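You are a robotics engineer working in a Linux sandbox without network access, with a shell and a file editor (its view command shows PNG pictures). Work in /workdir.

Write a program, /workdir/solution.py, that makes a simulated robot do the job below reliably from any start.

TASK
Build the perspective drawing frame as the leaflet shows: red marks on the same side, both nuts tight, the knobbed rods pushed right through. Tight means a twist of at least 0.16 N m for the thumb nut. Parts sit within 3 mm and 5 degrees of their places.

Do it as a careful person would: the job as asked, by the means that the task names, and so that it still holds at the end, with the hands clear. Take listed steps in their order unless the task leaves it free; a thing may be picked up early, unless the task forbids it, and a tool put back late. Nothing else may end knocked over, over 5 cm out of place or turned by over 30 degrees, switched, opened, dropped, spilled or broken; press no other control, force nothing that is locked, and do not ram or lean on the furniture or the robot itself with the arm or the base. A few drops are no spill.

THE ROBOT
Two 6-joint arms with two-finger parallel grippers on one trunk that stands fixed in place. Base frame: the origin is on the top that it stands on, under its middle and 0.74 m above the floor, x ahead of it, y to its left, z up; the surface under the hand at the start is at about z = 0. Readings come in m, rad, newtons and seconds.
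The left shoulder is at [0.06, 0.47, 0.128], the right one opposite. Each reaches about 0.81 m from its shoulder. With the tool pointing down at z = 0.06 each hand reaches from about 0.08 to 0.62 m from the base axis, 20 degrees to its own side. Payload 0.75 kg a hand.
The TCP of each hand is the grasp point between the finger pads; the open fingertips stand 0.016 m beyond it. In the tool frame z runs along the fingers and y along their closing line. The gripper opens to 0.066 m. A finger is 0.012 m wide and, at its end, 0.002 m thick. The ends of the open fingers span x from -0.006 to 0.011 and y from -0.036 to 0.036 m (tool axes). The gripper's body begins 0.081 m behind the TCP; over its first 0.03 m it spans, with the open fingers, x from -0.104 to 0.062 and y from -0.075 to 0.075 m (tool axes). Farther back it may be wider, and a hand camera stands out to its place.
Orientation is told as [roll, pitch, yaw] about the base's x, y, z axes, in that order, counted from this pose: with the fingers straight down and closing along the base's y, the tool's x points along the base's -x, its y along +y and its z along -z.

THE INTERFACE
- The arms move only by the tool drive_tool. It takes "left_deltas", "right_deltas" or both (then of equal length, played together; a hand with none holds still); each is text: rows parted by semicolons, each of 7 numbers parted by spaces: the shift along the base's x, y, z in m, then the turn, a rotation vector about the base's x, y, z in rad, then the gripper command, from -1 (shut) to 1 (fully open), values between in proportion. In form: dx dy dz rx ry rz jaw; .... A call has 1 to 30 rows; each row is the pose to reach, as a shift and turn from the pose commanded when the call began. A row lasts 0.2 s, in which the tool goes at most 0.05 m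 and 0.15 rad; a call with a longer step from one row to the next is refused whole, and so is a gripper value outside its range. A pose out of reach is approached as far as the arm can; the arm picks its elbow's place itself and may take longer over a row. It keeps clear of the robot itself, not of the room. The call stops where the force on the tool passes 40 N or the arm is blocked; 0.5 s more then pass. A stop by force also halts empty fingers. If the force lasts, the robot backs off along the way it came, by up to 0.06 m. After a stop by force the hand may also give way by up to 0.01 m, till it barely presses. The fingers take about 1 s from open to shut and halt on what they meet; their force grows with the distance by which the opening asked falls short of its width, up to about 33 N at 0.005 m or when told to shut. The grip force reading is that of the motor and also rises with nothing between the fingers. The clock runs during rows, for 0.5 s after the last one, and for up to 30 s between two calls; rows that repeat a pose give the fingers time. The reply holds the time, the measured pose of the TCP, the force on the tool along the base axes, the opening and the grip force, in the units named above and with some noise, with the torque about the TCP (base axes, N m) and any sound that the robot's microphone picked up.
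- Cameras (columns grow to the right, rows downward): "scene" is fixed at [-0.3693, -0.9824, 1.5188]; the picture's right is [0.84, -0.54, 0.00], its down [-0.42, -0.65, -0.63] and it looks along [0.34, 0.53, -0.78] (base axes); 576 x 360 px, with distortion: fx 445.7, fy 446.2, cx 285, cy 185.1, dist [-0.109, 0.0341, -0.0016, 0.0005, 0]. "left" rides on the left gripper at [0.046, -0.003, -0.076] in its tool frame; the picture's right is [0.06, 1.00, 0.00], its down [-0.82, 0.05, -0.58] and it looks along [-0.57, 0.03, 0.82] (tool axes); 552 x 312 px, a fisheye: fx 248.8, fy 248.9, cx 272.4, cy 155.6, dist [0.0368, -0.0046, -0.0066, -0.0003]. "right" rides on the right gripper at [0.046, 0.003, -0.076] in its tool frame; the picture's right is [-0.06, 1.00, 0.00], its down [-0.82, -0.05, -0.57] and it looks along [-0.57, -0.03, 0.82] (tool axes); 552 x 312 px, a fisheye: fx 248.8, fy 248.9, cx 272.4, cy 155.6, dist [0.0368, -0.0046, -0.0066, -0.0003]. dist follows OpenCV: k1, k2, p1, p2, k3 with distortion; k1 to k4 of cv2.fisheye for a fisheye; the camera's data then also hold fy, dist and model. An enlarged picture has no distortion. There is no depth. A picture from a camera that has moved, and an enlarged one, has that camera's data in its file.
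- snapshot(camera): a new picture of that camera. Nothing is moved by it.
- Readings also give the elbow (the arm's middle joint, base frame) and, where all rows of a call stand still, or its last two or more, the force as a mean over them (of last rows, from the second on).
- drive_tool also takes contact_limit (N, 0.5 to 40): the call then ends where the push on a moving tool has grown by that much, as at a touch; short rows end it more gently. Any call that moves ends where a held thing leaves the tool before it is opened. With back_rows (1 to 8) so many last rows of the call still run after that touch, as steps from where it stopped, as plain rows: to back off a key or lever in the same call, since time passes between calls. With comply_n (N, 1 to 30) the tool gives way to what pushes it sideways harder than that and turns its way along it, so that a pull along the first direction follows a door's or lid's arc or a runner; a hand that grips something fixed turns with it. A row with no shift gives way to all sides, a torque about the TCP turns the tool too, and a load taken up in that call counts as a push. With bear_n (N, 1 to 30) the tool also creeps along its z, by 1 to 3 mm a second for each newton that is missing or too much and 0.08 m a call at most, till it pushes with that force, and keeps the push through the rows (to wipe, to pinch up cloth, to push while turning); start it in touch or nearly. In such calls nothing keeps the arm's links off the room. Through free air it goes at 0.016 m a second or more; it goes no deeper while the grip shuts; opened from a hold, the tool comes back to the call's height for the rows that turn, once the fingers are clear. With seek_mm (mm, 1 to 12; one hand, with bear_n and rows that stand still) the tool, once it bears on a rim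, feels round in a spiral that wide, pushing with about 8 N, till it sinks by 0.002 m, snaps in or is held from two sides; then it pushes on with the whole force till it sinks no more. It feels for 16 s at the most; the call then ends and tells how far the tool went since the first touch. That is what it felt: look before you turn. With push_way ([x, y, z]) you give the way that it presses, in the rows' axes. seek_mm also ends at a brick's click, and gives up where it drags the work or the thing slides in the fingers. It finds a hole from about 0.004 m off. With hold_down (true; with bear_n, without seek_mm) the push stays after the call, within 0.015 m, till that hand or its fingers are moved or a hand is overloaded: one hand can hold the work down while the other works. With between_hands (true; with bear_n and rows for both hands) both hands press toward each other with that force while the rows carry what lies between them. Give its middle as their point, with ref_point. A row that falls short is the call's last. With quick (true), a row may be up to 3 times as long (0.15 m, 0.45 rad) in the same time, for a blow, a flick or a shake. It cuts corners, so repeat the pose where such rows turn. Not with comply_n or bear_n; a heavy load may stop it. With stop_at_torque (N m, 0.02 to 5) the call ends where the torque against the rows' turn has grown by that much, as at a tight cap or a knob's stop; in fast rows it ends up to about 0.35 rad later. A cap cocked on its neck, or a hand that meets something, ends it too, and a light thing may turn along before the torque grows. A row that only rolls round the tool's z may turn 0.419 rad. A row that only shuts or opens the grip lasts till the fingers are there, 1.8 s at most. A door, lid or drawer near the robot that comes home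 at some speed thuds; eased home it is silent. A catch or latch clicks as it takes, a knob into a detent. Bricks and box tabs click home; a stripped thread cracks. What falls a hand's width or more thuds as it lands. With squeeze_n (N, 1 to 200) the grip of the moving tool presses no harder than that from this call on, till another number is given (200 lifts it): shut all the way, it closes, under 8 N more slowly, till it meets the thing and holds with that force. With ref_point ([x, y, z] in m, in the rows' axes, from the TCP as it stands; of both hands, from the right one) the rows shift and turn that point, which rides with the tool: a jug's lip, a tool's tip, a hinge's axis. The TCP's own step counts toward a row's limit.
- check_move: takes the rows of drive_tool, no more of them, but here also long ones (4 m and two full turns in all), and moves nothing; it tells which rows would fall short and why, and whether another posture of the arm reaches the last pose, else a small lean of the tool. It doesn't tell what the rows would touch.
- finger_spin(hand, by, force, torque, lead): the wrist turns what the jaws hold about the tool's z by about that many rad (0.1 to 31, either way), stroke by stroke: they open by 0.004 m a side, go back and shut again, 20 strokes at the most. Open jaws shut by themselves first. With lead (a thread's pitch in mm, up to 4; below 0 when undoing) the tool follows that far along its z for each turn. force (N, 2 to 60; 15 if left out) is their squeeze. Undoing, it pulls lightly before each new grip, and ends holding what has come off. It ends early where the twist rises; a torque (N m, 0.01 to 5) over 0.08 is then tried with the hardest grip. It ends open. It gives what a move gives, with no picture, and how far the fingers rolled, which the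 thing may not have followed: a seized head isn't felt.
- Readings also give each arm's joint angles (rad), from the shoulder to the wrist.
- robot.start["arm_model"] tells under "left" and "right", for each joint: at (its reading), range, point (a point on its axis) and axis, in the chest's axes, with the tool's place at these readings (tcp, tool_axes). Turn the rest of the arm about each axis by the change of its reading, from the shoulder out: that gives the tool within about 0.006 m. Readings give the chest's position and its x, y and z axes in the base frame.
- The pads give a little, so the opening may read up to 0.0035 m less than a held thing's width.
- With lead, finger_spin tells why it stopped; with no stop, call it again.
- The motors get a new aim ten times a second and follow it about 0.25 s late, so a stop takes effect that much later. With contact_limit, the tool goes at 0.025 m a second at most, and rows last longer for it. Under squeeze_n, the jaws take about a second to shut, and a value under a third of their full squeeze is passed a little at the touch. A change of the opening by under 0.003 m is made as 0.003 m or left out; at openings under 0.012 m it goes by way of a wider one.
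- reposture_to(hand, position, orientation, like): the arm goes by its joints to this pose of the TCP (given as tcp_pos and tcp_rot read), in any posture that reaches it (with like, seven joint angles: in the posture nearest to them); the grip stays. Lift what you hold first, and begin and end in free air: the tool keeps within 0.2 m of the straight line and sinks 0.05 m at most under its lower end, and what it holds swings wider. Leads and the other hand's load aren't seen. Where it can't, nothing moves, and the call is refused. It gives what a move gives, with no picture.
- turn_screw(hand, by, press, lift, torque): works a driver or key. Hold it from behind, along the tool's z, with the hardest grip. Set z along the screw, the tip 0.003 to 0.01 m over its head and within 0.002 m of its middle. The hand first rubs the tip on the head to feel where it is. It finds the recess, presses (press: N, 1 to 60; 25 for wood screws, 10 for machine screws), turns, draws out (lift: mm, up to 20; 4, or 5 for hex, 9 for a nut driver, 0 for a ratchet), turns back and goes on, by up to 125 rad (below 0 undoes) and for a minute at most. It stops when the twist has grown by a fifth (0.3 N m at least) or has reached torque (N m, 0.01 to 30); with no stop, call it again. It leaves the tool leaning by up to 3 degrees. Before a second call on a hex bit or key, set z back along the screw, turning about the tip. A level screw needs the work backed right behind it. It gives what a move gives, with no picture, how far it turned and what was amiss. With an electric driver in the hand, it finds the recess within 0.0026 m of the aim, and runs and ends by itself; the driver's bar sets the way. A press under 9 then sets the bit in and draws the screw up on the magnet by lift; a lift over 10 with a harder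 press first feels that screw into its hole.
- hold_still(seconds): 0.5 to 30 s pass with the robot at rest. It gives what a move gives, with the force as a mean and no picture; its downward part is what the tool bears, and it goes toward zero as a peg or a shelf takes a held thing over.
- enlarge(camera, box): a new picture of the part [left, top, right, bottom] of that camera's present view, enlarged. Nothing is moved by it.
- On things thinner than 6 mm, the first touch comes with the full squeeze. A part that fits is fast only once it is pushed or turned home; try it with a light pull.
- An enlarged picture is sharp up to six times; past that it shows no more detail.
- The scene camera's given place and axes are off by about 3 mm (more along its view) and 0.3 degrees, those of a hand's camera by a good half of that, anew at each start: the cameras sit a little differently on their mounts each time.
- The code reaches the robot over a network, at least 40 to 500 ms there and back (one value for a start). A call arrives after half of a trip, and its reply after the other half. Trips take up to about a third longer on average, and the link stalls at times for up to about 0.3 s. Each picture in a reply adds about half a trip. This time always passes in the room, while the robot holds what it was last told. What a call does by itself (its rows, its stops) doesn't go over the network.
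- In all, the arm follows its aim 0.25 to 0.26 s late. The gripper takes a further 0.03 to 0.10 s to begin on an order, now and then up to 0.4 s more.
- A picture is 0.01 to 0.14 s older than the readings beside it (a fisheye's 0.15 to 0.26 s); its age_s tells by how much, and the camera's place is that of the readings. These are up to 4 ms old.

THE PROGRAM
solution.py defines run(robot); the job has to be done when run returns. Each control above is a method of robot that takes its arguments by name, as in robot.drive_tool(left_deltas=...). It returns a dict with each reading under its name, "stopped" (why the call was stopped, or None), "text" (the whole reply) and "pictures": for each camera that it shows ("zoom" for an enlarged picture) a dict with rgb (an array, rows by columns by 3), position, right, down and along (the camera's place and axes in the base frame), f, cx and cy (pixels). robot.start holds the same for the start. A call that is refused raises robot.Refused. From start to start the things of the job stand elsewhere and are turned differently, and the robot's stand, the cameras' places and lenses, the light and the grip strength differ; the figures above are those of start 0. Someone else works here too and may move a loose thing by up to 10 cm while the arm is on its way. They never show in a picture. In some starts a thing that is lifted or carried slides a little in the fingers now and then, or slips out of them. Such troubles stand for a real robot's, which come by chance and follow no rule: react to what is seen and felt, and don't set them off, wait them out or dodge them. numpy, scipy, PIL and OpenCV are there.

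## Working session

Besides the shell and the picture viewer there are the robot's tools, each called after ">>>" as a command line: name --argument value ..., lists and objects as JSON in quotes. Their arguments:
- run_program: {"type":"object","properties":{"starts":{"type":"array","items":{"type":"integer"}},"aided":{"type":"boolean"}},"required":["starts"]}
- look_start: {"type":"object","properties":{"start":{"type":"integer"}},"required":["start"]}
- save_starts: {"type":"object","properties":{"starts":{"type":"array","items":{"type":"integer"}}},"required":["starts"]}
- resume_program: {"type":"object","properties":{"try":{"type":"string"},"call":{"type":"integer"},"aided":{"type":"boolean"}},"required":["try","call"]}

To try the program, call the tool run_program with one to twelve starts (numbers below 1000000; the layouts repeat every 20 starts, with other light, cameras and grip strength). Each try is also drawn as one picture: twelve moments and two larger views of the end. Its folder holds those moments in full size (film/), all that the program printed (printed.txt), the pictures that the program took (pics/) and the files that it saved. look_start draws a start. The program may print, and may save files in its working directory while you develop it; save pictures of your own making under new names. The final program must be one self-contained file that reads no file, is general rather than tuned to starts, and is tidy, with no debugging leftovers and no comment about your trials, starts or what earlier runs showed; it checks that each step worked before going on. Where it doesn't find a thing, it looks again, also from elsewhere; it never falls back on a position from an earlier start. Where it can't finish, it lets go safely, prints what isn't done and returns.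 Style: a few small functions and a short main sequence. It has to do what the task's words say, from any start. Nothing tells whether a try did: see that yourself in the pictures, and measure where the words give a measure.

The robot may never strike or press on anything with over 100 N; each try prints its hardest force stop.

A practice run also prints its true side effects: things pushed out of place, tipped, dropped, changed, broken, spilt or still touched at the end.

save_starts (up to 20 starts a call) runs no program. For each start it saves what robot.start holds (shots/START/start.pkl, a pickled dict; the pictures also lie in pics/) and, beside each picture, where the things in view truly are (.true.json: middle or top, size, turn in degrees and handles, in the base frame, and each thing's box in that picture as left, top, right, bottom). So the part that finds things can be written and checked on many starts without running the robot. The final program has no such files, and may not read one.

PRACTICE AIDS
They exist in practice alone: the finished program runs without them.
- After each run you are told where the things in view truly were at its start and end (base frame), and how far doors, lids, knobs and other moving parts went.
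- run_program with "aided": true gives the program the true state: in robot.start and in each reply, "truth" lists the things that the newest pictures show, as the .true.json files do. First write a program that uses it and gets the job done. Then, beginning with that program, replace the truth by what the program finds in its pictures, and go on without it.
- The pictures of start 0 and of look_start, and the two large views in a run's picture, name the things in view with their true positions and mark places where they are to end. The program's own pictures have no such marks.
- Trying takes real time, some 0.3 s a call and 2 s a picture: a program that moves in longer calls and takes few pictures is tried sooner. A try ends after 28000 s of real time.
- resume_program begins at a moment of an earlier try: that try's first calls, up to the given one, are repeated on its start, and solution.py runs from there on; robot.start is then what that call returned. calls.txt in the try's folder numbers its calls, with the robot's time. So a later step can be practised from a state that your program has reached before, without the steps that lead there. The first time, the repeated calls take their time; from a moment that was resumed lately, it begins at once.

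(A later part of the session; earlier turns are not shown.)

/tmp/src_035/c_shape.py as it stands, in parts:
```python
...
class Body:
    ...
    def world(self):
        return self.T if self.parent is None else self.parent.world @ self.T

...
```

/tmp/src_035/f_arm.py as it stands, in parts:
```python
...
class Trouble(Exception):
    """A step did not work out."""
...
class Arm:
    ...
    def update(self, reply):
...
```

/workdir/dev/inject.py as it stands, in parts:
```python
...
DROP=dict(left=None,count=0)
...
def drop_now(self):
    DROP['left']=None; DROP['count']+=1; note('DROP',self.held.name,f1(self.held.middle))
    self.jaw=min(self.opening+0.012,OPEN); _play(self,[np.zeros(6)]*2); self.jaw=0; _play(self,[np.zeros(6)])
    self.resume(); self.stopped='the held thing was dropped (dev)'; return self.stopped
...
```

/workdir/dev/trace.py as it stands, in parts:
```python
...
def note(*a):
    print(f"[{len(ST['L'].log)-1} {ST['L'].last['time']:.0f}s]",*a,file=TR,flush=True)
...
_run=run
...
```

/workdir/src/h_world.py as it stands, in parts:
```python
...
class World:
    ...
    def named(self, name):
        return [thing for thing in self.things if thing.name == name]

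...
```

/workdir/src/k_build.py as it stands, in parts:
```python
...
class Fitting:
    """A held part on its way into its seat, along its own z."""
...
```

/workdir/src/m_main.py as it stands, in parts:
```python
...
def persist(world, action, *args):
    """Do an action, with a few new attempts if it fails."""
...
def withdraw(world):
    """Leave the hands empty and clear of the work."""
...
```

```bash
cd /workdir; cat dev/db.py; echo ------; cat dev/db7.py; echo -----; cat dev/db1.py; echo ----; cat dev/par.sh; echo ----; cat dev/inject.py; echo ----; cat dev/dg.py; ls /tmp/pose_*
```

```text
"""offline bench for dropped parts: db.py pattern [names]"""
import sys,os,glob,json,types,time,pickle,io,zlib,base64,numpy as np,cv2
sys.path.insert(0,'/workdir/dev'); from dr import drops,KEY
os.makedirs(f'/tmp/db{os.getpid()}',exist_ok=True); os.chdir(f'/tmp/db{os.getpid()}')
exec(compile(''.join(open(f).read() for f in sorted(glob.glob('/workdir/src/[a-y]_*.py'))+['/workdir/dev/log.py','/workdir/dev/trace.py']),'sol','exec'))
Belief.fit=_bfit; NOTES=[]
def note(*a): NOTES.append(' '.join(map(str,a)))
def load(d,a,b,st,L):
    ST['L']=types.SimpleNamespace(start=L[st][2],log=L,last=L[st][2])
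    w,_,_=_U(io.BytesIO(zlib.decompress(base64.b64decode(open(f'{d}/state{st:04d}.b64').read())))).load(); views=[]
    P=dict(zip([k for k,x in enumerate(L) if x[0]=='enlarge'],sorted(glob.glob(d+'/pics/*_zoom.png'),key=lambda f:int(os.path.basename(f).split('_')[0]))))
    for k in range(a,b):
        n,kw,r=L[k]
        if n=='enlarge':
            arm=[x for x in w.arms if x.side==kw['camera']][0]; arm.hand.read(read_joints([x[2] for x in L[:k+1] if 'left_tcp_pos' in x[2]][-1],arm.side)); arm.hand.shape=hand_shape(0)
            v=View({**r['pictures']['zoom'],'rgb':cv2.imread(P[k])[...,::-1].copy()},arm.camera); v.call=k; views.append(v)
    w.now(); return w,views
def cases(pat,names):
    for d,name,p,t,a,b,st,L in drops(pat):
        if names and name not in names: continue
        T={tuple(t['centre']):t for n,kw,r in L[a:b] for t in r.get('truth') or [] if KEY[name] in t['name']}
        w,views=load(d,a,b,st,L); part=w.in_work
        mid=lambda T,s=part.shape:apply(T,(s.skin.min(0)+s.skin.max(0))/2)
        loose=[t for t in T.values() if not any(o is not part and o.name==name and norm(mid(o.world)-t['centre'])<0.012 for o in w.things)]
        yield d,name,w,views,part,loose,mid
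def learn(d,w,part):
    L=ST['L'].log; a=[k for k,x in enumerate(L) if x[0]=='enlarge']; P=sorted(glob.glob(d+'/pics/*_zoom.png'),key=lambda f:int(os.path.basename(f).split('_')[0])); best=(-9,None)
    for t in w.things: t.colour=None
    for k,f in list(zip(a,P))[:14]:
        arm=[x for x in w.arms if x.side==L[k][1]['camera']][0]; arm.hand.read(read_joints([x[2] for x in L[:k+1] if 'left_tcp_pos' in x[2]][-1],arm.side)); arm.hand.shape=hand_shape(66)
        v=View({**L[k][2]['pictures']['zoom'],'rgb':cv2.imread(f)[...,::-1].copy()},arm.camera)
        if not v.inside(v.project(part.middle),10): continue
        m=Body('m',part.shape,part.world); fit=Fit(v,m,[m],spread(4,1.5),[arm.hand]).search(); sc=min(fit.seen,60)*(fit.share-0.6)
        if sc>best[0]: best=(sc,np.median(v.colours(m),0))
    w.now(); part.colour=best[1]; return best[0]
------
"""plans for the fallen parts"""
exec(open('/workdir/dev/db.py').read())
C=pickle.load(open('/tmp/poses.pkl','rb')) if os.path.exists('/tmp/poses.pkl') else {}
for d,name,w,views,part,loose,mid in cases(sys.argv[1],sys.argv[2:]):
    if not loose: continue
    key=f'/tmp/pose_{d[-3:]}_{views[0].call}.pkl'; s=Search(w,part,views)
    if not os.path.exists(key):
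        c=[] if s.stays() else s.candidates([shift(Z*h)@r for r in part.kind.rests+LANDINGS.get(name,[]) for h in (0,37*MM)],LEANING)
        if c: s.settle(c[0][2],LEANING,dict.fromkeys([c[0][1]]+views)); s.settle(part.T,LEANING,views)
        pickle.dump(part.world,open(key,'wb'))
    part.T,part.parent=pickle.load(open(key,'rb')),None; t=min(loose,key=lambda t:norm(mid(part.T)-t['centre']))
    if norm(mid(part.T)-t['centre'])>0.02: print(d[-3:],name[:4],'not found',t['tilt']); continue
    board=w.named('board')[0]
    for n in ('rail','post'): w.things+=[] if w.named(n) else [Thing(n,at(0,0,-900))]
    seats=[x[1:] for x in steps(w) if x[0]==name][0]
    if name=='nut': seats=[seats[0]._replace(parent=board,pose=at(0,69,157)@seats[0].pose)]
    if name=='peep sight': seats=[seats[0]._replace(parent=board,pose=at(0,-75,25)@seats[0].pose)]
    out=[]; t0=time.time(); ways=fitting_holds(name)
    for k in range(4):
        c=next((c for c in (best_carry(w,[part],seat,ways)[0] for seat in seats) if c.arm),None)
        if c: out.append(f'SEAT {c.arm.side[0]}{tilt_(c.hold)}/{c.cost:.0f}'); break
        r=plan_relay(w,part,seat_poses(part,seats[0]),seats[0].mouths[0],ways)
        if not r.carry: out.append('NO WAY'); break
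        out.append(f"{r.carry.arm.side[0]}{tilt_(r.carry.hold)}/{r.cost:.0f}>{'stand' if r.parent else 't%.0f@z%.0f'%(angle(r.pose[:3,2],Z)/DEG,r.pose[2,3]*1e3)}"); part.parent,part.T=r.parent,r.pose
    print(d[-3:],name[:4],f"z{t['centre'][2]*1e3:.0f}t{t['tilt']}",*out,f'{time.time()-t0:.0f}s',flush=True)
-----
exec(open('/workdir/dev/db.py').read())
for d,name,w,views,part,loose,mid in cases(sys.argv[1],sys.argv[2:]):
    if not loose: continue
    t0=time.time(); s=Search(w,part,views); B=[t for n,kw,r in ST['L'].log[:views[-1].call] for t in r.get('truth') or [] if 'board' in t['name']][-1]
    bias=apply(w.named('board')[0].world,(0,0,0.0185))-B['centre']
    st=s.stays(); C=[] if st else s.candidates([shift(Z*h)@r for r in part.kind.rests+LANDINGS.get(name,[]) for h in (0,37*MM)],LEANING)[:3]
    def err(T):
        t=min(loose,key=lambda t:norm(mid(T)-t['centre'])); e=mid(T)-t['centre']-bias
        return f"({' '.join(f'{x*1e3:.0f}' for x in e)})t{angle(T[:3,2],Z)/DEG:.0f}/{t['tilt']}" if norm(e)<0.03 else 'X'
    if C: s.settle(C[0][2],LEANING,dict.fromkeys([C[0][1]]+views)); s.settle(part.T,LEANING,views)
    print(d[-3:],name[:4],'stays' if st else '',err(part.world),'<',*[f"{c[0]:.0f}:"+err(c[2]).split(')')[-1].split('/')[0] for c in C],'|',*[f"z{t['centre'][2]*1e3:.0f}t{t['tilt']}" for t in loose[-1:]],f'{time.time()-t0:.0f}s',flush=True)
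----
#!/bin/bash
# par.sh script 'args1' 'args2': two at once
cd /workdir/dev; export OMP_NUM_THREADS=1 OPENBLAS_NUM_THREADS=1
eval timeout ${T:-570} python3 $1 $2 > /tmp/o1 2>&1 &
eval timeout ${T:-570} python3 $1 $3 > /tmp/o2 2>&1; wait; cat /tmp/o1 /tmp/o2
----

# ---- dev: injected drops
DROP=dict(left=None,count=0)
_play=Arm.play
def drop_now(self):
    DROP['left']=None; DROP['count']+=1; note('DROP',self.held.name,f1(self.held.middle))
    self.jaw=min(self.opening+0.012,OPEN); _play(self,[np.zeros(6)]*2); self.jaw=0; _play(self,[np.zeros(6)])
    self.resume(); self.stopped='the held thing was dropped (dev)'; return self.stopped
def play_(self,rows,**o):
    if self.held and DROP['left'] is not None and self.jaw==0 and not o:
        k=DROP['left']
        if len(rows)>k:
            return _play(self,rows[:k+1]) or drop_now(self)
        DROP['left']-=len(rows)
    return _play(self,rows,**o)
Arm.play=play_
----

def main(L):
    w=World(L); find_all(w); bring_board(w); rng=np.random.default_rng(int(L.start['left_tcp_pos'][0]*1e5))
    S={}
    for name,*seats in steps(w): S.setdefault(name,[]).append(seats)
    board=w.named('board')[0]
    S['nut']=[[s._replace(parent=board,pose=at(0,69,157)@s.pose)] for s, in S['nut']]
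    S['peep sight']=[[s._replace(parent=board,pose=at(0,-75,25)@s.pose)] for s, in S['peep sight']]
    for name in ['nut','nut','post','knobbed rod','rail','peep sight','rod','upright','knobbed rod','rod','upright','rod']:
        seats=S[name].pop(0); parts=w.named(name)
        try:
            arm=take_one(w,parts,seats,fitting_holds(name)); part=arm.held
            DROP['left']=int(rng.integers(0,32))
            try:
                seat=next((seat for seat in seats if held_plan(w,arm,seat_poses(part,seat),seat.mouths[0]).arm),seats[0])
                c=held_plan(w,arm,seat_poses(part,seat),seat.mouths[0]); f=Fitting(w,arm,seat,part.kind.twins[c.goal or 0])
                w.travel(arm,f.hand_at(seat.mouths[0]+HOVER))
                drop_now(arm)
            except Trouble:
                if DROP['left'] is not None: drop_now(arm)
            spot=part.middle*(1,1,0)+0.02*Z; part.parent,part.T=part.origin; arm.held=None; w.in_work=part; arm.rise(HIGH)
            first=len(L.log); w.look_round(spot); note('SURVEY',name,first,len(L.log)); dump(w); note('STATE',len(L.log)-1)
            w.things.remove(part)
        except Trouble as t:
            note('SKIP',name,t); DROP['left']=None
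            for a in w.arms:
                if a.held: a.grip(OPEN); w.things.remove(a.held); a.held=None
                a.rise(HIGH)
    withdraw(w)
/tmp/pose_343_148.pkl
/tmp/pose_343_199.pkl
/tmp/pose_343_230.pkl
/tmp/pose_343_257.pkl
/tmp/pose_343_291.pkl
/tmp/pose_343_323.pkl
/tmp/pose_343_357.pkl
/tmp/pose_343_386.pkl
/tmp/pose_343_414.pkl
/tmp/pose_343_447.pkl
/tmp/pose_343_472.pkl
/tmp/pose_343_506.pkl
/tmp/pose_344_135.pkl
/tmp/pose_344_168.pkl
/tmp/pose_344_229.pkl
/tmp/pose_344_262.pkl
/tmp/pose_344_293.pkl
/tmp/pose_344_324.pkl
/tmp/pose_344_354.pkl
/tmp/pose_344_386.pkl
/tmp/pose_344_413.pkl
/tmp/pose_344_446.pkl
/tmp/pose_344_83.pkl
/tmp/pose_348_106.pkl
/tmp/pose_348_161.pkl
/tmp/pose_354_105.pkl
```

```bash
cd /workdir; cat src/g_room.py; cat src/c_shape.py; cat dev/trace.py; cat dev/mk.sh
```

```text
# ---------------------------------------------------------------- keeping clear

ROOMY = 0.022
SWEEP = np.array([0.5, 0.5, 0.45, 0.25, 0.3, 0.15])
WANDER = np.array([0.25, 0.3, 0.35, 0.2, 0.3, 0.4])


def merged(bodies, frame=np.eye(4)):
    shape = Shape()
    for body in bodies:
        shape.add(body.shape, frame @ body.world)
    return shape


def sweep(a, b):
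    """About how far the hand goes between two sets of joint angles."""
    return norm((b - a) * SWEEP)


def path_length(path):
    return sum(map(sweep, path, path[1:]))


class Room:
    """What an arm has to keep clear of."""

    def __init__(self, side, bodies):
        self.side, self.shape = side, merged(bodies)

    def clearance(self, tool, q):
        T, joints, _ = arm_frames(self.side, q)
        forearm = self.shape.distance(np.linspace(joints[2], joints[3], 8), ROOMY + 0.04) - 0.04
        return self.shape.apart(tool, T, min(forearm, (tool.skin @ T[2, :3]).min() + T[2, 3]))

    def waypoints(self, start, goal, rng):
        """Joint angles worth passing: above and behind both ends, then ever farther from the straight way."""
        for height, end in itertools.product((0.03, 0.06, 0.1, 0.15), (start, goal)):
            T = arm_frames(self.side, end)[0]
            yield from joint_angles(self.side, np.array([shift(Z * height) @ T, T @ shift(-Z * height)]))
        for count in range(1000):
            yield start + (goal - start) * rng.uniform(-0.1, 1.1) + rng.normal(size=6) * WANDER * rng.uniform(0.2, 1 + count / 400)

    def route(self, tool, start, goal, ramp):
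        """Joint angles to pass on the way. The hand keeps farther off things, by ramp, the farther it is from both ends."""
        ends = [(q, self.clearance(tool, q) - 0.002) for q in (start, goal)]

        def free(q):
            return self.clearance(tool, q) >= min([ROOMY - 0.002] + [c + ramp * max(sweep(q, end) - 0.02, 0) for end, c in ends])

        def open_leg(a, b):
            return all(free(q) for q in rng.permutation(np.linspace(a, b, int(sweep(a, b) / 0.008) + 3)[1:-1]))

        def link(paths, q):
            nearest = sorted((path + [q] for path in paths), key=path_length)
            return next((path for path in nearest[:3] + nearest[3::len(nearest) // 4 + 1] if open_leg(*path[-2:])), None)

        rng, trees, found = np.random.default_rng(0), ([[start]], [[goal]]), []
        if open_leg(start, goal):
            return [start, goal]
        for q in self.waypoints(start, goal, rng):
            if within_limits(q, 0.08) and free(q):
                links = [link(paths, q) for paths in trees]
                for paths, path in zip(trees, links):
                    paths += [path] if path else []
                found += [links[0] + links[1][-2::-1]] if all(links) else []
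            if len(found) >= 6:
                break
        return min(found, key=lambda path: path_length(path) + 0.05 * len(path), default=None)


# ---------------------------------------------------------------- shapes

class Shape:
    """Edges and solids of a rigid part, built from measures in millimetres."""

    def __init__(self):
        self.lines, self.tubes, self.solids, self.corners, self.skin = [], [], [], [], np.zeros((0, 3))

    def solid(self, points):
        points = np.array(points, float) * MM
        hull = ConvexHull(points)
        self.corners.append(points)
        self.solids.append(np.unique(hull.equations.round(7), axis=0))
        ribs = points[np.unique(np.sort(hull.simplices[:, [0, 1, 1, 2, 2, 0]].reshape(-1, 2)), axis=0)]
        skin = np.vstack([points] + [np.linspace(a, b, int(norm(b - a) / 0.006) + 2) for a, b in ribs])
        self.skin = np.vstack([self.skin, skin[np.unique(np.round(skin / 0.004), axis=0, return_index=True)[1]]])
        return self

    def add(self, other, T):
        """Take in another shape that stands at this pose."""
        R = T[:3, :3]
        self.lines += [np.r_[apply(T, l[:6].reshape(2, 3)).ravel(), (l[6:].reshape(3, 3) @ R.T).ravel()] for l in other.lines]
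        self.tubes += [np.r_[apply(T, t[:6].reshape(2, 3)).ravel(), t[6:]] for t in other.tubes]
        self.corners += [apply(T, points) for points in other.corners]
        self.solids += [planes @ inv(T) for planes in other.solids]
        self.skin = np.vstack([self.skin, apply(T, other.skin)])
        return self

    def line(self, a, b, face, other=None, dark=(0, 0, 0)):
        """An edge between two faces; dark points to the side of a hole."""
        other = face if other is None else other
        self.lines.append(np.r_[np.multiply(a, MM), np.multiply(b, MM), face, other, dark])
        return self

    def block(self, lo, hi):
        return self.solid(list(itertools.product(*zip(lo, hi))))

    def box(self, lo, hi, skip=lambda mid: False):
        self.block(lo, hi)
        for k, (s, t) in itertools.product(range(3), itertools.product((0, 1), repeat=2)):
            i, j = (k + 1) % 3, (k + 2) % 3
            a, b = np.array(lo, float), np.array(hi, float)
            a[i] = b[i] = (lo, hi)[s][i]
            a[j] = b[j] = (lo, hi)[t][j]
            if not skip((a + b) / 2):
                self.line(a, b, np.eye(3)[i] * (2 * s - 1), np.eye(3)[j] * (2 * t - 1))
        return self

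    def outline(self, points, face, hole=False, walls=False):
        points = np.array(points, float)
        mid = points.mean(0)
        for a, b in zip(points, np.roll(points, -1, 0)):
            inward = unit(np.cross(face, b - a))
            inward *= np.sign(inward @ (mid - a))
            self.line(a, b, face, -inward if walls else None, inward * hole)
        return self

    def slot(self, x, y, z, wide, deep):
        corners = [(x + i * wide / 2, y + j * deep / 2, z) for i, j in ((-1, -1), (1, -1), (1, 1), (-1, 1))]
        return self.outline(corners, Z, hole=True)

    def ring(self, mid, face, radius, hole=False, walls=False):
        return self.outline(circle(mid, face, radius, 16, 1.013), face, hole, walls)

    def tube(self, a, b, ra, rb=None):
        rb = ra if rb is None else rb
        axis = unit(np.subtract(b, a))
        self.tubes.append(np.r_[a, b, ra, rb] * MM)
        return self.solid(np.vstack([circle(a, axis, ra, 10), circle(b, axis, rb, 10)]))

    def edges(self, eye):
        """The lines that face a camera at eye, with the outlines of round bodies."""
        found = list(self.lines)
        for tube in self.tubes:
            a, b, ra, rb = tube[:3], tube[3:6], tube[6], tube[7]
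            axis = unit(b - a)
            off = eye - a - axis * ((eye - a) @ axis)
            c = (ra + (rb - ra) * ((eye - a) @ axis) / norm(b - a)) / max(norm(off), 1e-6)
            if abs(c) < 0.8:
                for side in (-1, 1):
                    n = unit(off) * c + side * math.sqrt(1 - c * c) * unit(np.cross(axis, off))
                    look = unit(eye - a)
                    found.append(np.r_[a + n * ra, b + n * rb, look, look, 0, 0, 0])
        found = np.array(found).reshape(-1, 15)
        look = unit(eye - (found[:, :3] + found[:, 3:6]) / 2)
        facing = np.maximum((found[:, 6:9] * look).sum(1), (found[:, 9:12] * look).sum(1))
        return found[facing > 0.12]

    def hides(self, eye, points, margin):
        """Which of the points lie behind this shape, seen from eye."""
        hidden = np.zeros(len(points), bool)
        rays = points - eye
        for planes in self.solids:
            start = planes[:, :3] @ eye + planes[:, 3] - margin
            if start.max() < 0:
                continue
            rate = rays @ planes[:, :3].T
            rate[np.abs(rate) < 1e-12] = 1e-12
            t = -start / rate
            enter = np.where(rate < 0, t, 0).max(1)
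            leave = np.where(rate > 0, t, 1).min(1)
            hidden |= np.maximum(enter, 0) < np.minimum(leave, 1)
        return hidden

    def bounds(self):
        return np.array([[f(points, 0) for points in self.corners] for f in (np.min, np.max)])

    def distance(self, points, cap):
        """About how far the nearest of the points is from the solids, up to cap; below zero inside."""
        lo, hi = self.bounds[0] - cap, self.bounds[1] + cap
        points = points[((points > lo.min(0)) & (points < hi.max(0))).all(1)]
        if len(points):
            for k in np.flatnonzero(((lo < points.max(0)) & (hi > points.min(0))).all(1)):
                cap = min(cap, (self.solids[k][:, :3] @ points.T + self.solids[k][:, 3:]).max(0).min())
        return cap

    def apart(self, other, T, cap):
        """About how far this shape is from another that stands at this pose."""
        return other.distance(apply(inv(T), self.skin), self.distance(apply(T, other.skin), cap))


def circle(mid, axis, radius, count, grow=1.0):
    u = unit(np.cross(axis, X if abs(axis[0]) < 0.9 else Y))
    v = np.cross(axis, u)
    t = np.arange(count)[:, None] * 2 * math.pi / count
    return np.asarray(mid, float) + radius * grow * (np.cos(t) * u + np.sin(t) * v)


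class Body:
    """Something with a pose, in the world or riding on a parent."""

    jitter = np.zeros((6, 6))

    def __init__(self, name, shape=None, T=None, parent=None):
        self.name, self.shape, self.parent = name, shape, parent
        self.T = np.eye(4) if T is None else T

    @property
    def world(self):
        return self.T if self.parent is None else self.parent.world @ self.T

    def chain(self):
        return [self] + (self.parent.chain() if self.parent else [])

    def attach(self, parent):
        self.T = self.world if parent is None else inv(parent.world) @ self.world
        self.parent = parent

    def rates(self):
        return np.eye(6)

    def correct(self, change):
        self.T = self.T @ twist(change)

# ---- development tracing
import traceback, os
TR=open('trace.txt','w'); ST=dict(n=0,L=None,view=None,drawn=[],t0=time.process_time())
def note(*a):
    print(f"[{len(ST['L'].log)-1} {ST['L'].last['time']:.0f}s]",*a,file=TR,flush=True)
def f1(v,k=1e3): return '('+' '.join(f'{x*k:.1f}' for x in v)+')'
def d6(d): return f1(d[:3])+f1(d[3:],1/DEG)
def overlay():
    v=ST['view']
    if v is None: return
    im=np.ascontiguousarray((255*(v.rgb[...,::-1]/255)**0.75).astype(np.uint8))
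    for px,good in ST['drawn']:
        for p,g in zip(px,good): cv2.circle(im,(int(round(p[0])),int(round(p[1]))),0 if g else 1,(0,255,0) if g else (0,0,255),-1)
    cv2.putText(im,str(v.call),(4,18),0,0.6,(0,255,255),2); cv2.imwrite(f'o{v.call:04d}.jpg',im,[1,88]); ST['view']=None; ST['drawn']=[]
_pic=Arm.picture
def pic_(self,point,half):
    overlay(); v=_pic(self,point,half); v.call=len(ST['L'].log)-1; ST['view']=v; return v
Arm.picture=pic_
_bfit=Belief.fit
def bfit_(self,view,body,others,least):
    before=inv(view.camera.world)@body.world; f=_bfit(self,view,body,others,least)
    c=body.shape.skin.mean(0); d=np.r_[view.camera.world[:3,:3]@(apply(f.result,c)-apply(before,c)),view.camera.world[:3,:3]@gap(before,f.result)[3:]]
    if f.seen>0 or view is ST['view']: note(f'   fit@{view.call} {body.name} {f.share:.2f}x{f.seen:.0f} moved {d6(d)}','' if f.share>=least else 'REJECTED')
    if view is ST['view']:
        b=Body('b',body.shape,view.camera.world@f.result); t=edge_points(view,b,[o for o in others if o is not body])
        if len(t):
            _,px,n,dk=image_edges(view,b,t); off,w=nearest_edges(edge_strength(view,px,n,dk,2),1.2); ST['drawn'].append((px,(w>0)&(np.abs(off)<1.5)))
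    return f
Belief.fit=bfit_
Fitting.off=property(lambda s:apply(inv(s.goal)@s.part.world,s.tip)-s.tip)
_res=Arm.resume
def res_(self):
    a=self.reply; _res(self); note('   resume',self.side[0],d6(gap(read_pose(a,self.side),read_pose(self.reply,self.side))),'REFUSED' if a is self.reply else '','OUT OF REACH' if 'out of reach' in a['text'] else '')
Arm.resume=res_
_lsq=least_squares
def least_squares(*a,**k):
    r=_lsq(*a,**k)
    if norm(r.fun)>0.001: note('   limit',f1(r.fun[:3]),f1(r.fun[3:],20/DEG),r.active_mask)
    return r
_follow=Arm.follow
def follow_(self,joints,push=None,**o):
    r=_follow(self,joints,push,**o); T=arm_frames(self.side,joints[-1])[0]
    note(f'   {self.side[0]} n{len(joints)} to {f1(T[:3,3])} miss {d6(gap(T,self.hand.T))} F{f1(self.force,1)} op {self.opening*1e3:.1f}','sag('+' '.join(f'{v*1e3:.0f}' for v in self.sag)+')' if push is None else 'push',r or ''); return r
Arm.follow=follow_
def traced(owner,name,show=lambda *a,**k:'',after=lambda r,*a,**k:None):
    f=getattr(owner,name) if owner else globals()[name]
    def g(*a,**k):
        s=show(*a,**k)
        if s is not None: note(name,s)
        try: r=f(*a,**k)
        except Trouble as e: note('TROUBLE in',name,e); raise
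        s=after(r,*a,**k)
        if s is not None: note(name,'->',s)
        return r
    setattr(owner,name,g) if owner else globals().__setitem__(name,g)
def where(t): return f'{t.name} {f1(t.middle)} yaw {yaw_of(t.world)/DEG:.1f} z {f1(t.world[:3,2],1)}'
def tilt_(h): return round(math.copysign(angle(h.pose[:3,2],-Z),-h.pose[2,0])/DEG)
traced(None,'fetch',lambda w,p,c:f'{where(p)} by {c.arm.side} tilt {tilt_(c.hold)} w {c.hold.width*1e3:.0f} cost {c.cost:.1f} cpu {time.process_time()-ST["t0"]:.0f}',lambda r,w,p,c:f'opening {c.arm.opening*1e3:.1f}')
traced(None,'put_down',lambda w,a,g:f1(g[:3,3]))
traced(None,'push_board',lambda w,b,s:f'{s.side} {f1(s.track[0][:2])} {s.track[0][2]/DEG:.0f} to {f1(s.track[-1][:2])} {s.track[-1][2]/DEG:.0f} at {f1(s.spot[:3,3])} pusher {[np.allclose(p,s.pusher) for p in PUSHERS].index(True)} cpu {time.process_time()-ST["t0"]:.0f}',lambda r,w,b,s:f'{f1(b.T[:2,3])} {yaw_of(b.T)/DEG:.0f}')
traced(None,'install',lambda w,n,*a,**k:dump(w) or '===== '+n,lambda r,*a,**k:'done')
traced(Search,'finds',lambda *a,**k:None,lambda r,s,*a,**k:where(s.thing) if r else f'{s.thing.name} NOT FOUND')
traced(None,'recover',lambda w,keep:f'keep={keep}')
traced(None,'bring_board',lambda w:dump(w) or '=====')
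traced(None,'true_up',lambda w:dump(w) or '=====')
traced(None,'push_home',lambda w,p,*a:p.name)
traced(Search,'stays',lambda *a:None,lambda r,s:None if r else s.thing.name+' GONE')
traced(Fitting,'enter',lambda f,*a:None,lambda r,f,m:f'{m*1e3:.0f} {r} {f1(f.off)}')
traced(Fitting,'wiggle',lambda f,*a:f'{a} at {f1(f.off)}')
traced(Fitting,'press_home',lambda f,*a:None,lambda r,f:f'{r} {f1(f.off)}')
_stt=swing_to_tip
def swing_to_tip(view,rod,pivot):
    a=rod.world; _stt(view,rod,pivot); note('   tip swung',f1(rod.world[:3,3]-a[:3,3]))
for C in (Fitting,Threading): traced(C,'peck',lambda f,*a:None,lambda r,f,m,a:f'{f.part.name} aside {f1(a)} {r} {f1(f.off)}')
traced(Threading,'press_home',lambda f,*a:None,lambda r,f:f'{r} {f1(f.off)}')
traced(Fitting,'back_out',lambda f:f1(f.off))
traced(Fitting,'look',lambda *a:None,lambda r,f,*a:f'{r} off {f1(f.off)}{f1(gap(np.eye(4),inv(f.goal)@f.part.world)[3:],1/DEG)}')
import io, base64, zlib, sys
class _P(pickle.Pickler):
    def persistent_id(s,o):
        if o is ST['L']: return ('robot',)
        if isinstance(o,type) and o.__name__ in globals() and globals()[o.__name__] is o: return ('class',o.__name__)
        if isinstance(o,Kind): return ('kind',next(n for n,k in KINDS.items() if k is o))
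        if isinstance(o,Shape): return ('shape',next((n for n,k in KINDS.items() if k.shape is o),None))
        if isinstance(o,dict) and 'pictures' in o: return ('reply',)
class _U(pickle.Unpickler):
    def persistent_load(s,p):
        return {'robot':lambda:ST['L'],'class':lambda:globals()[p[1]],'kind':lambda:KINDS[p[1]],'shape':lambda:KINDS[p[1]].shape if p[1] else robot_shape(),'reply':lambda:ST['L'].start}[p[0]]()
def dump(w):
    if ST['L'].log[-1][0]!='drive_tool': w.arms[0].grip(w.arms[0].jaw)
    b=io.BytesIO(); _P(b).dump((w,LENS_DATA,ST['L'].base+len(ST['L'].log)-1)); open(f"state{ST['L'].base+len(ST['L'].log)-1:04d}.b64",'wb').write(base64.b64encode(zlib.compress(b.getvalue())))
STATE=None
def old_state(w):
    w.in_work=getattr(w,'in_work',None)
    for a in w.arms: a.sag_doubt=getattr(a,'sag_doubt',1.0)
    for step in itertools.islice(steps(w),sum(t.__dict__.get('built',0) for t in w.things)):
        min((t for t in w.named(step[0]) if t.__dict__.get('built')),key=lambda t:norm(t.T[:3,3]-step[1].pose[:3,3])).seat=step[1]
def main(L): _run(L)
def resumed(w): build(w); persist(w,true_up); withdraw(w)
_run=run
def run(robot):
    global LENS_DATA
    L=ST['L']=Log(robot); L.base=0
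    try:
        if STATE:
            w,LENS_DATA,L.base=_U(io.BytesIO(zlib.decompress(base64.b64decode(STATE[min(STATE,key=lambda t:abs(t-robot.start['time']))])))).load()
            L.start={**robot.start,'pictures':{k:{**v,'rgb':np.zeros((312,552,3))} for k,v in LENS_DATA.items()}}; [setattr(t,'seat',t.__dict__.get('seat')) for t in w.things]; old_state(w); w.now()
            try: resumed(w)
            except Trouble as t: print('Not done:',t)
        else:
            LENS_DATA={s:{k:v for k,v in robot.start['pictures'][s].items() if k!='rgb'} for s in SIDE}; main(L)
    except Exception: traceback.print_exc(); traceback.print_exc(file=TR)
    finally: overlay(); L.save(); note('cpu',time.process_time()-ST['t0']); TR.close()
#!/bin/bash
cd /workdir; cat src/[a-y]_*.py dev/log.py "$@" > solution.py; python3 -m py_compile solution.py
```

```bash
cd /workdir; cat src/f_arm.py; cat dev/bo.sh dev/tr.sh dev/rs.py
```

```text
# ---------------------------------------------------------------- one arm

OPEN = 0.066
RUN_UP, MOST_SAG = 0.014, np.repeat([7 * MM, 1.5 * DEG], 3)
DROOP = np.array([0, 42, 30, 100, 100, 0]) * 1e-3
STIFFNESS = np.array([82.0, 205.0, 236.0, 54.0, 68.0, 23.0])


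class Trouble(Exception):
    """A step did not work out."""


def levers(side, q):
    """The lever that the hand's weight has about each joint."""
    T, points, axes = arm_frames(side, q)
    return (np.cross(apply(T, -0.1 * Z) - points, -Z) * axes).sum(1)


def droop(side, q):
    """How far the hand's weight bends each joint."""
    return DROOP * levers(side, q)


def dead_band(side, q):
    """How far friction makes each joint trail its command."""
    return np.array([5, max(30 * abs(levers(side, q)[1]) - 2.5, 4), 7, 1.5, 1.5, 4]) * 1e-3


class Hand(Body):
    """The true pose of a hand, from its joint readings and from what these are off by."""

    jitter = spread(0.15, 0.03)

    def __init__(self, side):
        super().__init__(side + " hand")
        self.side, self.error, self.q = side, np.zeros(10), np.zeros(6)

    def error_basis(self, q):
        """Joint errors for each unknown: six offsets, and sag in step with the hand's weight."""
        load = levers(self.side, q) / (1, 0.4, 0.3, 0.1, 0.1, 1)
        return np.hstack([np.eye(6), np.diag(load)[:, 1:5]])

    def read(self, q):
        self.q, self.true_q = q, q + self.error_basis(q) @ self.error
        self.T = arm_frames(self.side, self.true_q)[0]

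    def reading_for(self, true_q):
        return true_q - self.error_basis(true_q) @ self.error

    def rates(self):
        R = self.T[:3, :3]
        return block_diag(R.T, R.T) @ jacobian(self.side, self.true_q) @ self.error_basis(self.q)

    def correct(self, change):
        self.error = self.error + change
        self.read(self.q)


class Arm:
    """Drives one arm, allowing for the friction and softness of its joints."""

    def __init__(self, robot, side, belief):
        self.robot, self.side, self.belief = robot, side, belief
        self.hand, self.sag_doubt, self.stopped = Hand(side), 0.0, None
        mount = inv(read_pose(robot.start, side)) @ camera_pose(robot.start["pictures"][side])
        self.camera = Body("camera", T=mount, parent=self.hand)
        belief.reset(self.hand, np.diag(np.array([1.5, 1.5, 1.5, 2, 2, 2, 0.8, 0.8, 0.8, 0.8]) * DEG) ** 2)
        belief.reset(self.camera, spread(2, 0.2))
        self.jaw, self.held = OPEN, None
        self.hand.read(read_joints(robot.start, side))
        self.update(robot.start)
        self.resume()

    def update(self, reply):
        self.reply, self.opening = reply, reply[self.side + "_opening"]
        self.force = np.array(reply[self.side + "_force"], float)
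        q = read_joints(reply, self.side)
        travel = norm(q - self.hand.q)
        self.belief.loosen(self.hand, np.diag([1] * 6 + [0] * 4) * (0.12 * DEG) ** 2 * (travel + 0.01))
        self.sag_doubt += 10 * travel
        self.hand.read(q)
        self.hand.shape = hand_shape(round(self.opening / MM * 2) / 2)

    @property
    def holding(self):
        return self.held is not None and self.opening > 0.0015

    def joints_for(self, T):
        """Joint angles for a pose; at the joints' limits, those that bring the hand, or what it holds, closest to it."""
        error, point = self.hand.true_q - self.hand.q, self.held.T if self.held else np.eye(4)
        low, high = JOINT_LOW + np.maximum(error, 0) + 0.02, JOINT_HIGH + np.minimum(error, 0) - 0.02
        q = joint_angles(self.side, T)
        if (np.clip(q, low, high) == q).all():
            return q
        nearest = least_squares(lambda q: gap(arm_frames(self.side, q)[0] @ point, T @ point) * np.repeat([1, 0.05], 3),
                                np.clip(q, low, high), bounds=(low, high))
        if norm(nearest.fun) > 0.012:
            raise Trouble(f"a pose is out of the {self.side} arm's reach")
        return nearest.x

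    def play(self, rows, **options):
        text = "; ".join(" ".join(f"{v:.5f}" for v in (*row, self.jaw / OPEN * 2 - 1)) for row in rows)
        self.update(self.robot.drive_tool(**{self.side + "_deltas": text}, **options))
        self.aim, self.stopped = moved(self.aim, rows[-1]), self.reply["stopped"]
        if self.stopped or "out of reach" in self.reply["text"]:
            self.resume()
        return self.stopped

    def send(self, poses, **options):
        """Play commanded poses, in as many calls as they need. Returns why it stopped, if it did."""
        rows, last = [], self.aim
        for T in poses:
            d = gap(last, T)
            count = int(max(norm(d[:3]) / 0.045, norm(d[3:]) / 0.14)) + 1
            rows += [moved(last, d * (k + 1) / count) for k in range(count)]
            last = T
        for first in range(0, len(rows), 30):
            if self.play([gap(self.aim, T) for T in rows[first:first + 30]], **options):
                break
        return self.stopped

    def roll(self, by, step=0.4, **options):
        """Turn the hand about its own z. Returns why it stopped, if it did."""
        angles = np.r_[np.linspace(0, by, int(abs(by) / step) + 2)[1:], by]
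        return self.play([np.r_[0, 0, 0, self.aim[:3, 2] * a] for a in angles], **options)

    @property
    def rolled(self):
        return SIDE[self.side] * self.hand.q[5]

    @property
    def twist(self):
        """The torque with which the hand turns about its z, the wrist's friction included."""
        return -float(self.hand.T[:3, 2] @ self.reply[self.side + "_torque"])

    def resume(self):
        """Command the pose that the hand is at, so that it is known again after the robot has chosen one by itself."""
        self.sag, self.sag_doubt = np.zeros(6), 1.0
        self.aim = arm_frames(self.side, np.clip(self.hand.q - droop(self.side, self.hand.q), -3.04, 3.04))[0]
        turned = Rotation.from_matrix(self.aim[:3, :3] @ DOWN).as_euler("xyz")
        with contextlib.suppress(self.robot.Refused):
            self.update(self.robot.reposture_to(hand=self.side, position=self.aim[:3, 3].tolist(), orientation=turned.tolist(),
                                                like=list(self.reply[self.side + "_joint angles"])))

    def commands(self, joints, push):
        """Poses to command for true joint angles, each joint led by its dead band and by its share of a push; and the joints' last runs."""
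        last, run, poses = self.hand.q.copy(), np.zeros(6), []
        band = dead_band(self.side, last)
        rest = 0.5 * np.clip(joint_angles(self.side, moved(self.aim, self.sag)) + droop(self.side, last) - last, -band, band)
        for q, wrench in zip(map(self.hand.reading_for, joints), np.broadcast_to(push, (len(joints), 6))):
            step = (q - last) * (np.abs(q - last) > 1e-3)
            run, last = np.where(step * run < 0, step, run + step), last + step
            lead = np.where(run, np.sign(run) * dead_band(self.side, q), rest) + jacobian(self.side, q).T @ wrench / STIFFNESS
            poses.append(moved(arm_frames(self.side, q + lead - droop(self.side, q))[0], -self.sag))
        return poses, run

    def follow(self, joints, push=None):
        """Go through true joint angles. Without a push the hand is taken to be free, and what it misses by is allowed for from then on."""
        poses, run = self.commands(joints, 0.0 if push is None else push)
        stopped = self.send(poses + poses[-1:])
        if push is None and not stopped:
            gain, miss = self.sag_doubt / (self.sag_doubt + 1), (self.hand.true_q - joints[-1]) * (np.abs(run) > 0.7 * RUN_UP)
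            self.sag = np.clip(self.sag + gain * jacobian(self.side, joints[-1]) @ miss, -MOST_SAG, MOST_SAG)
            self.sag_doubt = gain + 0.2
        return stopped

    def feel(self, start, end):
        """Go along a line in short steps, till something holds the hand back; tells whether it got to the end."""
        joints, way, lags = self.line(start, end, 1.5 * MM), unit(gap(start, end)[:3]), []
        for q, command in zip(joints, self.commands(joints, 0.0)[0]):
            stopped = self.send([command])
            lags.append(gap(self.hand.T, arm_frames(self.side, q)[0])[:3] @ way)
            if stopped or lags[-1] > min(lags) + 2.8 * MM:
                note('   feel stopped', f1(lags), f1(self.force, 1))
                return False
        note('   feel', f1(lags), f1(self.force, 1))
        return True

    def line(self, start, end, step):
        """Joint angles along a straight way that ends gently."""
        d = gap(start, end)
        count = int(max(norm(d[:3]) / step, norm(d[3:]) / (4 * step))) + 1
        return [self.joints_for(moved(start, d * k / count)) for k in (*range(1, count), count - 0.3, count)]

    def go(self, joints, push=None):
        """A move that has to go through."""
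        stopped = self.follow(joints, push)
        if stopped:
            raise Trouble(f"the {self.side} arm was stopped: {stopped}")

    def glide(self, T, step=0.008, push=None):
        self.go(self.line(self.hand.T, T, step), push)

    def run_up(self, T, back):
        """Joint angles that lead to a pose from a shift farther back, such that no joint has to start from rest at the end."""
        goal = self.joints_for(T)
        run = goal - self.joints_for(shift(back) @ T)
        run = np.where(run > -1e-3, np.maximum(run, RUN_UP), np.minimum(run, -RUN_UP))
        return self.line(self.hand.T, shift(back) @ T, 0.01) + [goal - run * share for share in (1, 1, 0.65, 0.3, 0.1, 0)]

    def settle(self, T, back, tip=(0, 0, 0)):
        """Come to a pose from farther back, and again till the tip (in the hand's axes) is close to its place."""
        for _ in range(3):
            self.go(self.run_up(T, back))
            miss = apply(T, tip) - apply(self.hand.T, tip)
            if norm(np.cross(miss, unit(back))) < 1.6 * MM and abs(miss @ unit(back)) < 2.2 * MM:
                break

    def rise(self, height):
        """Go up to this height, drawing in toward the shoulder as far as the reach asks."""
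        up = shift(Z * max(height - self.hand.T[2, 3], 0)) @ self.hand.T
        inward = (shoulder(self.side) - up[:3, 3]) * (1, 1, 0)
        poses = [shift(inward * share) @ up for share in np.arange(0, 0.5, 0.05)]
        self.glide(next((T for T in poses if within_limits(joint_angles(self.side, T), 0.1)), self.hand.T), 0.02)

    def relax(self):
        """Stop pressing on whatever the hand touches."""
        self.follow([self.hand.true_q], np.zeros(6))

    def grip(self, width, **options):
        self.jaw = float(np.clip(width, 0, OPEN))
        self.send([self.aim], **options)

    def picture(self, point, half_angle):
        """An enlarged picture from the hand's camera toward a point."""
        ray = unit(apply(inv(self.camera.world), point))
        lens = self.robot.start["pictures"][self.side]
        height, width = lens["rgb"].shape[:2]
        u, v = unit(ray[:2]) * angle(ray, Z) * lens["f"] + (lens["cx"], lens["cy"])
        half = half_angle * lens["f"]
        u, v = np.clip(u, half, width - half), np.clip(v, 4, height - 4)
        tall = min(half, v, height - v)
        box = [int(round(k)) for k in (u - half, v - tall, u + half, v + tall)]
        return View(self.robot.enlarge(camera=self.side, box=box)["pictures"]["zoom"], self.camera)
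#!/bin/bash
# bo.sh RUN: troubles and outcome of each start of a batch
cd /workdir; for d in runs/$1*; do echo "== $d $(cat $d/printed.txt | head -3 | cut -c1-150)"; grep "TROUBLE\|GONE\|NOT FOUND\|Error\|TOO HIGH\|REFUSED\|OUT OF\|push_home [^k]\|left the tool" $d/trace.txt | awk '{k=$1; if(k!=l)print; l=k}' | cut -c1-${W:-125} | head -${N:-6}; done
#!/bin/bash
# tr.sh run from to [nofit]
awk -v a=$2 -v b=$3 '{n=substr($1,2)+0; if(n>=a&&n<=b)print}' /workdir/runs/$1*/trace.txt | cut -c1-${W:-190}
"""rs.py run:state ... [scripts]: build a solution that resumes at those states"""
import sys,glob,subprocess,os
os.chdir('/workdir'); S={}
for a in sys.argv[1:]:
    if ':' in a:
        run,n=a.split(':'); d=glob.glob(f'runs/{run}*')[0]
        t=[float(l.split()[1]) for l in open(d+'/calls.txt') if l.split()[0]==n][0]; S[t]=open(f'{d}/state{int(n):04d}.b64').read(); print(os.path.basename(d),n,t)
open('/tmp/state.py','w').write(f'STATE={S!r}\n')
subprocess.run(['dev/mk.sh','dev/trace.py','/tmp/state.py']+[a for a in sys.argv[1:] if ':' not in a])
```

```bash
cd /workdir; cat > dev/di.py <<'EOF'

# ---- dev: a normal build with injected drops
KINDS_TO_DROP=['upright','rod','rail','nut','knobbed rod','post','peep sight']; WEIGHTS=np.array([2,3,1,2.5,2,1,1.3]); NDROP=3
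_pick=pick_up
def pick_up(world,part,carry):
    _pick(world,part,carry)
    if part.name in DROP['todo'] and DROP['building'] and (len([t for t in world.named(part.name) if not t.built])==1 or DROP['rng'].random()<0.5):
        DROP['todo'].remove(part.name); DROP['left']=int(DROP['rng'].integers(0,30))
_look=Fitting.look
def look_(self,*a):
    if DROP['left'] is not None:
        raise Trouble(drop_now(self.arm))
    return _look(self,*a)
Fitting.look=look_
_pd=put_down
def put_down(world,arm,goal):
    try: return _pd(world,arm,goal)
    finally: DROP['left']=None
_build=build
def build(world):
    DROP['building']=True; _build(world)
def main(L):
    rng=DROP['rng']=np.random.default_rng(int(L.start['left_tcp_pos'][0]*1e5)); DROP['building']=False
    DROP['todo']=list(rng.choice(KINDS_TO_DROP,NDROP,replace=False,p=WEIGHTS/WEIGHTS.sum())); note('TO DROP',DROP['todo']); _run(L)
def resumed(w):
    DROP.update(todo=[],building=True); build(w); persist(w,true_up); withdraw(w)
EOF
dev/mk.sh dev/trace.py dev/inject.py dev/di.py
```

```text
(no output)
```

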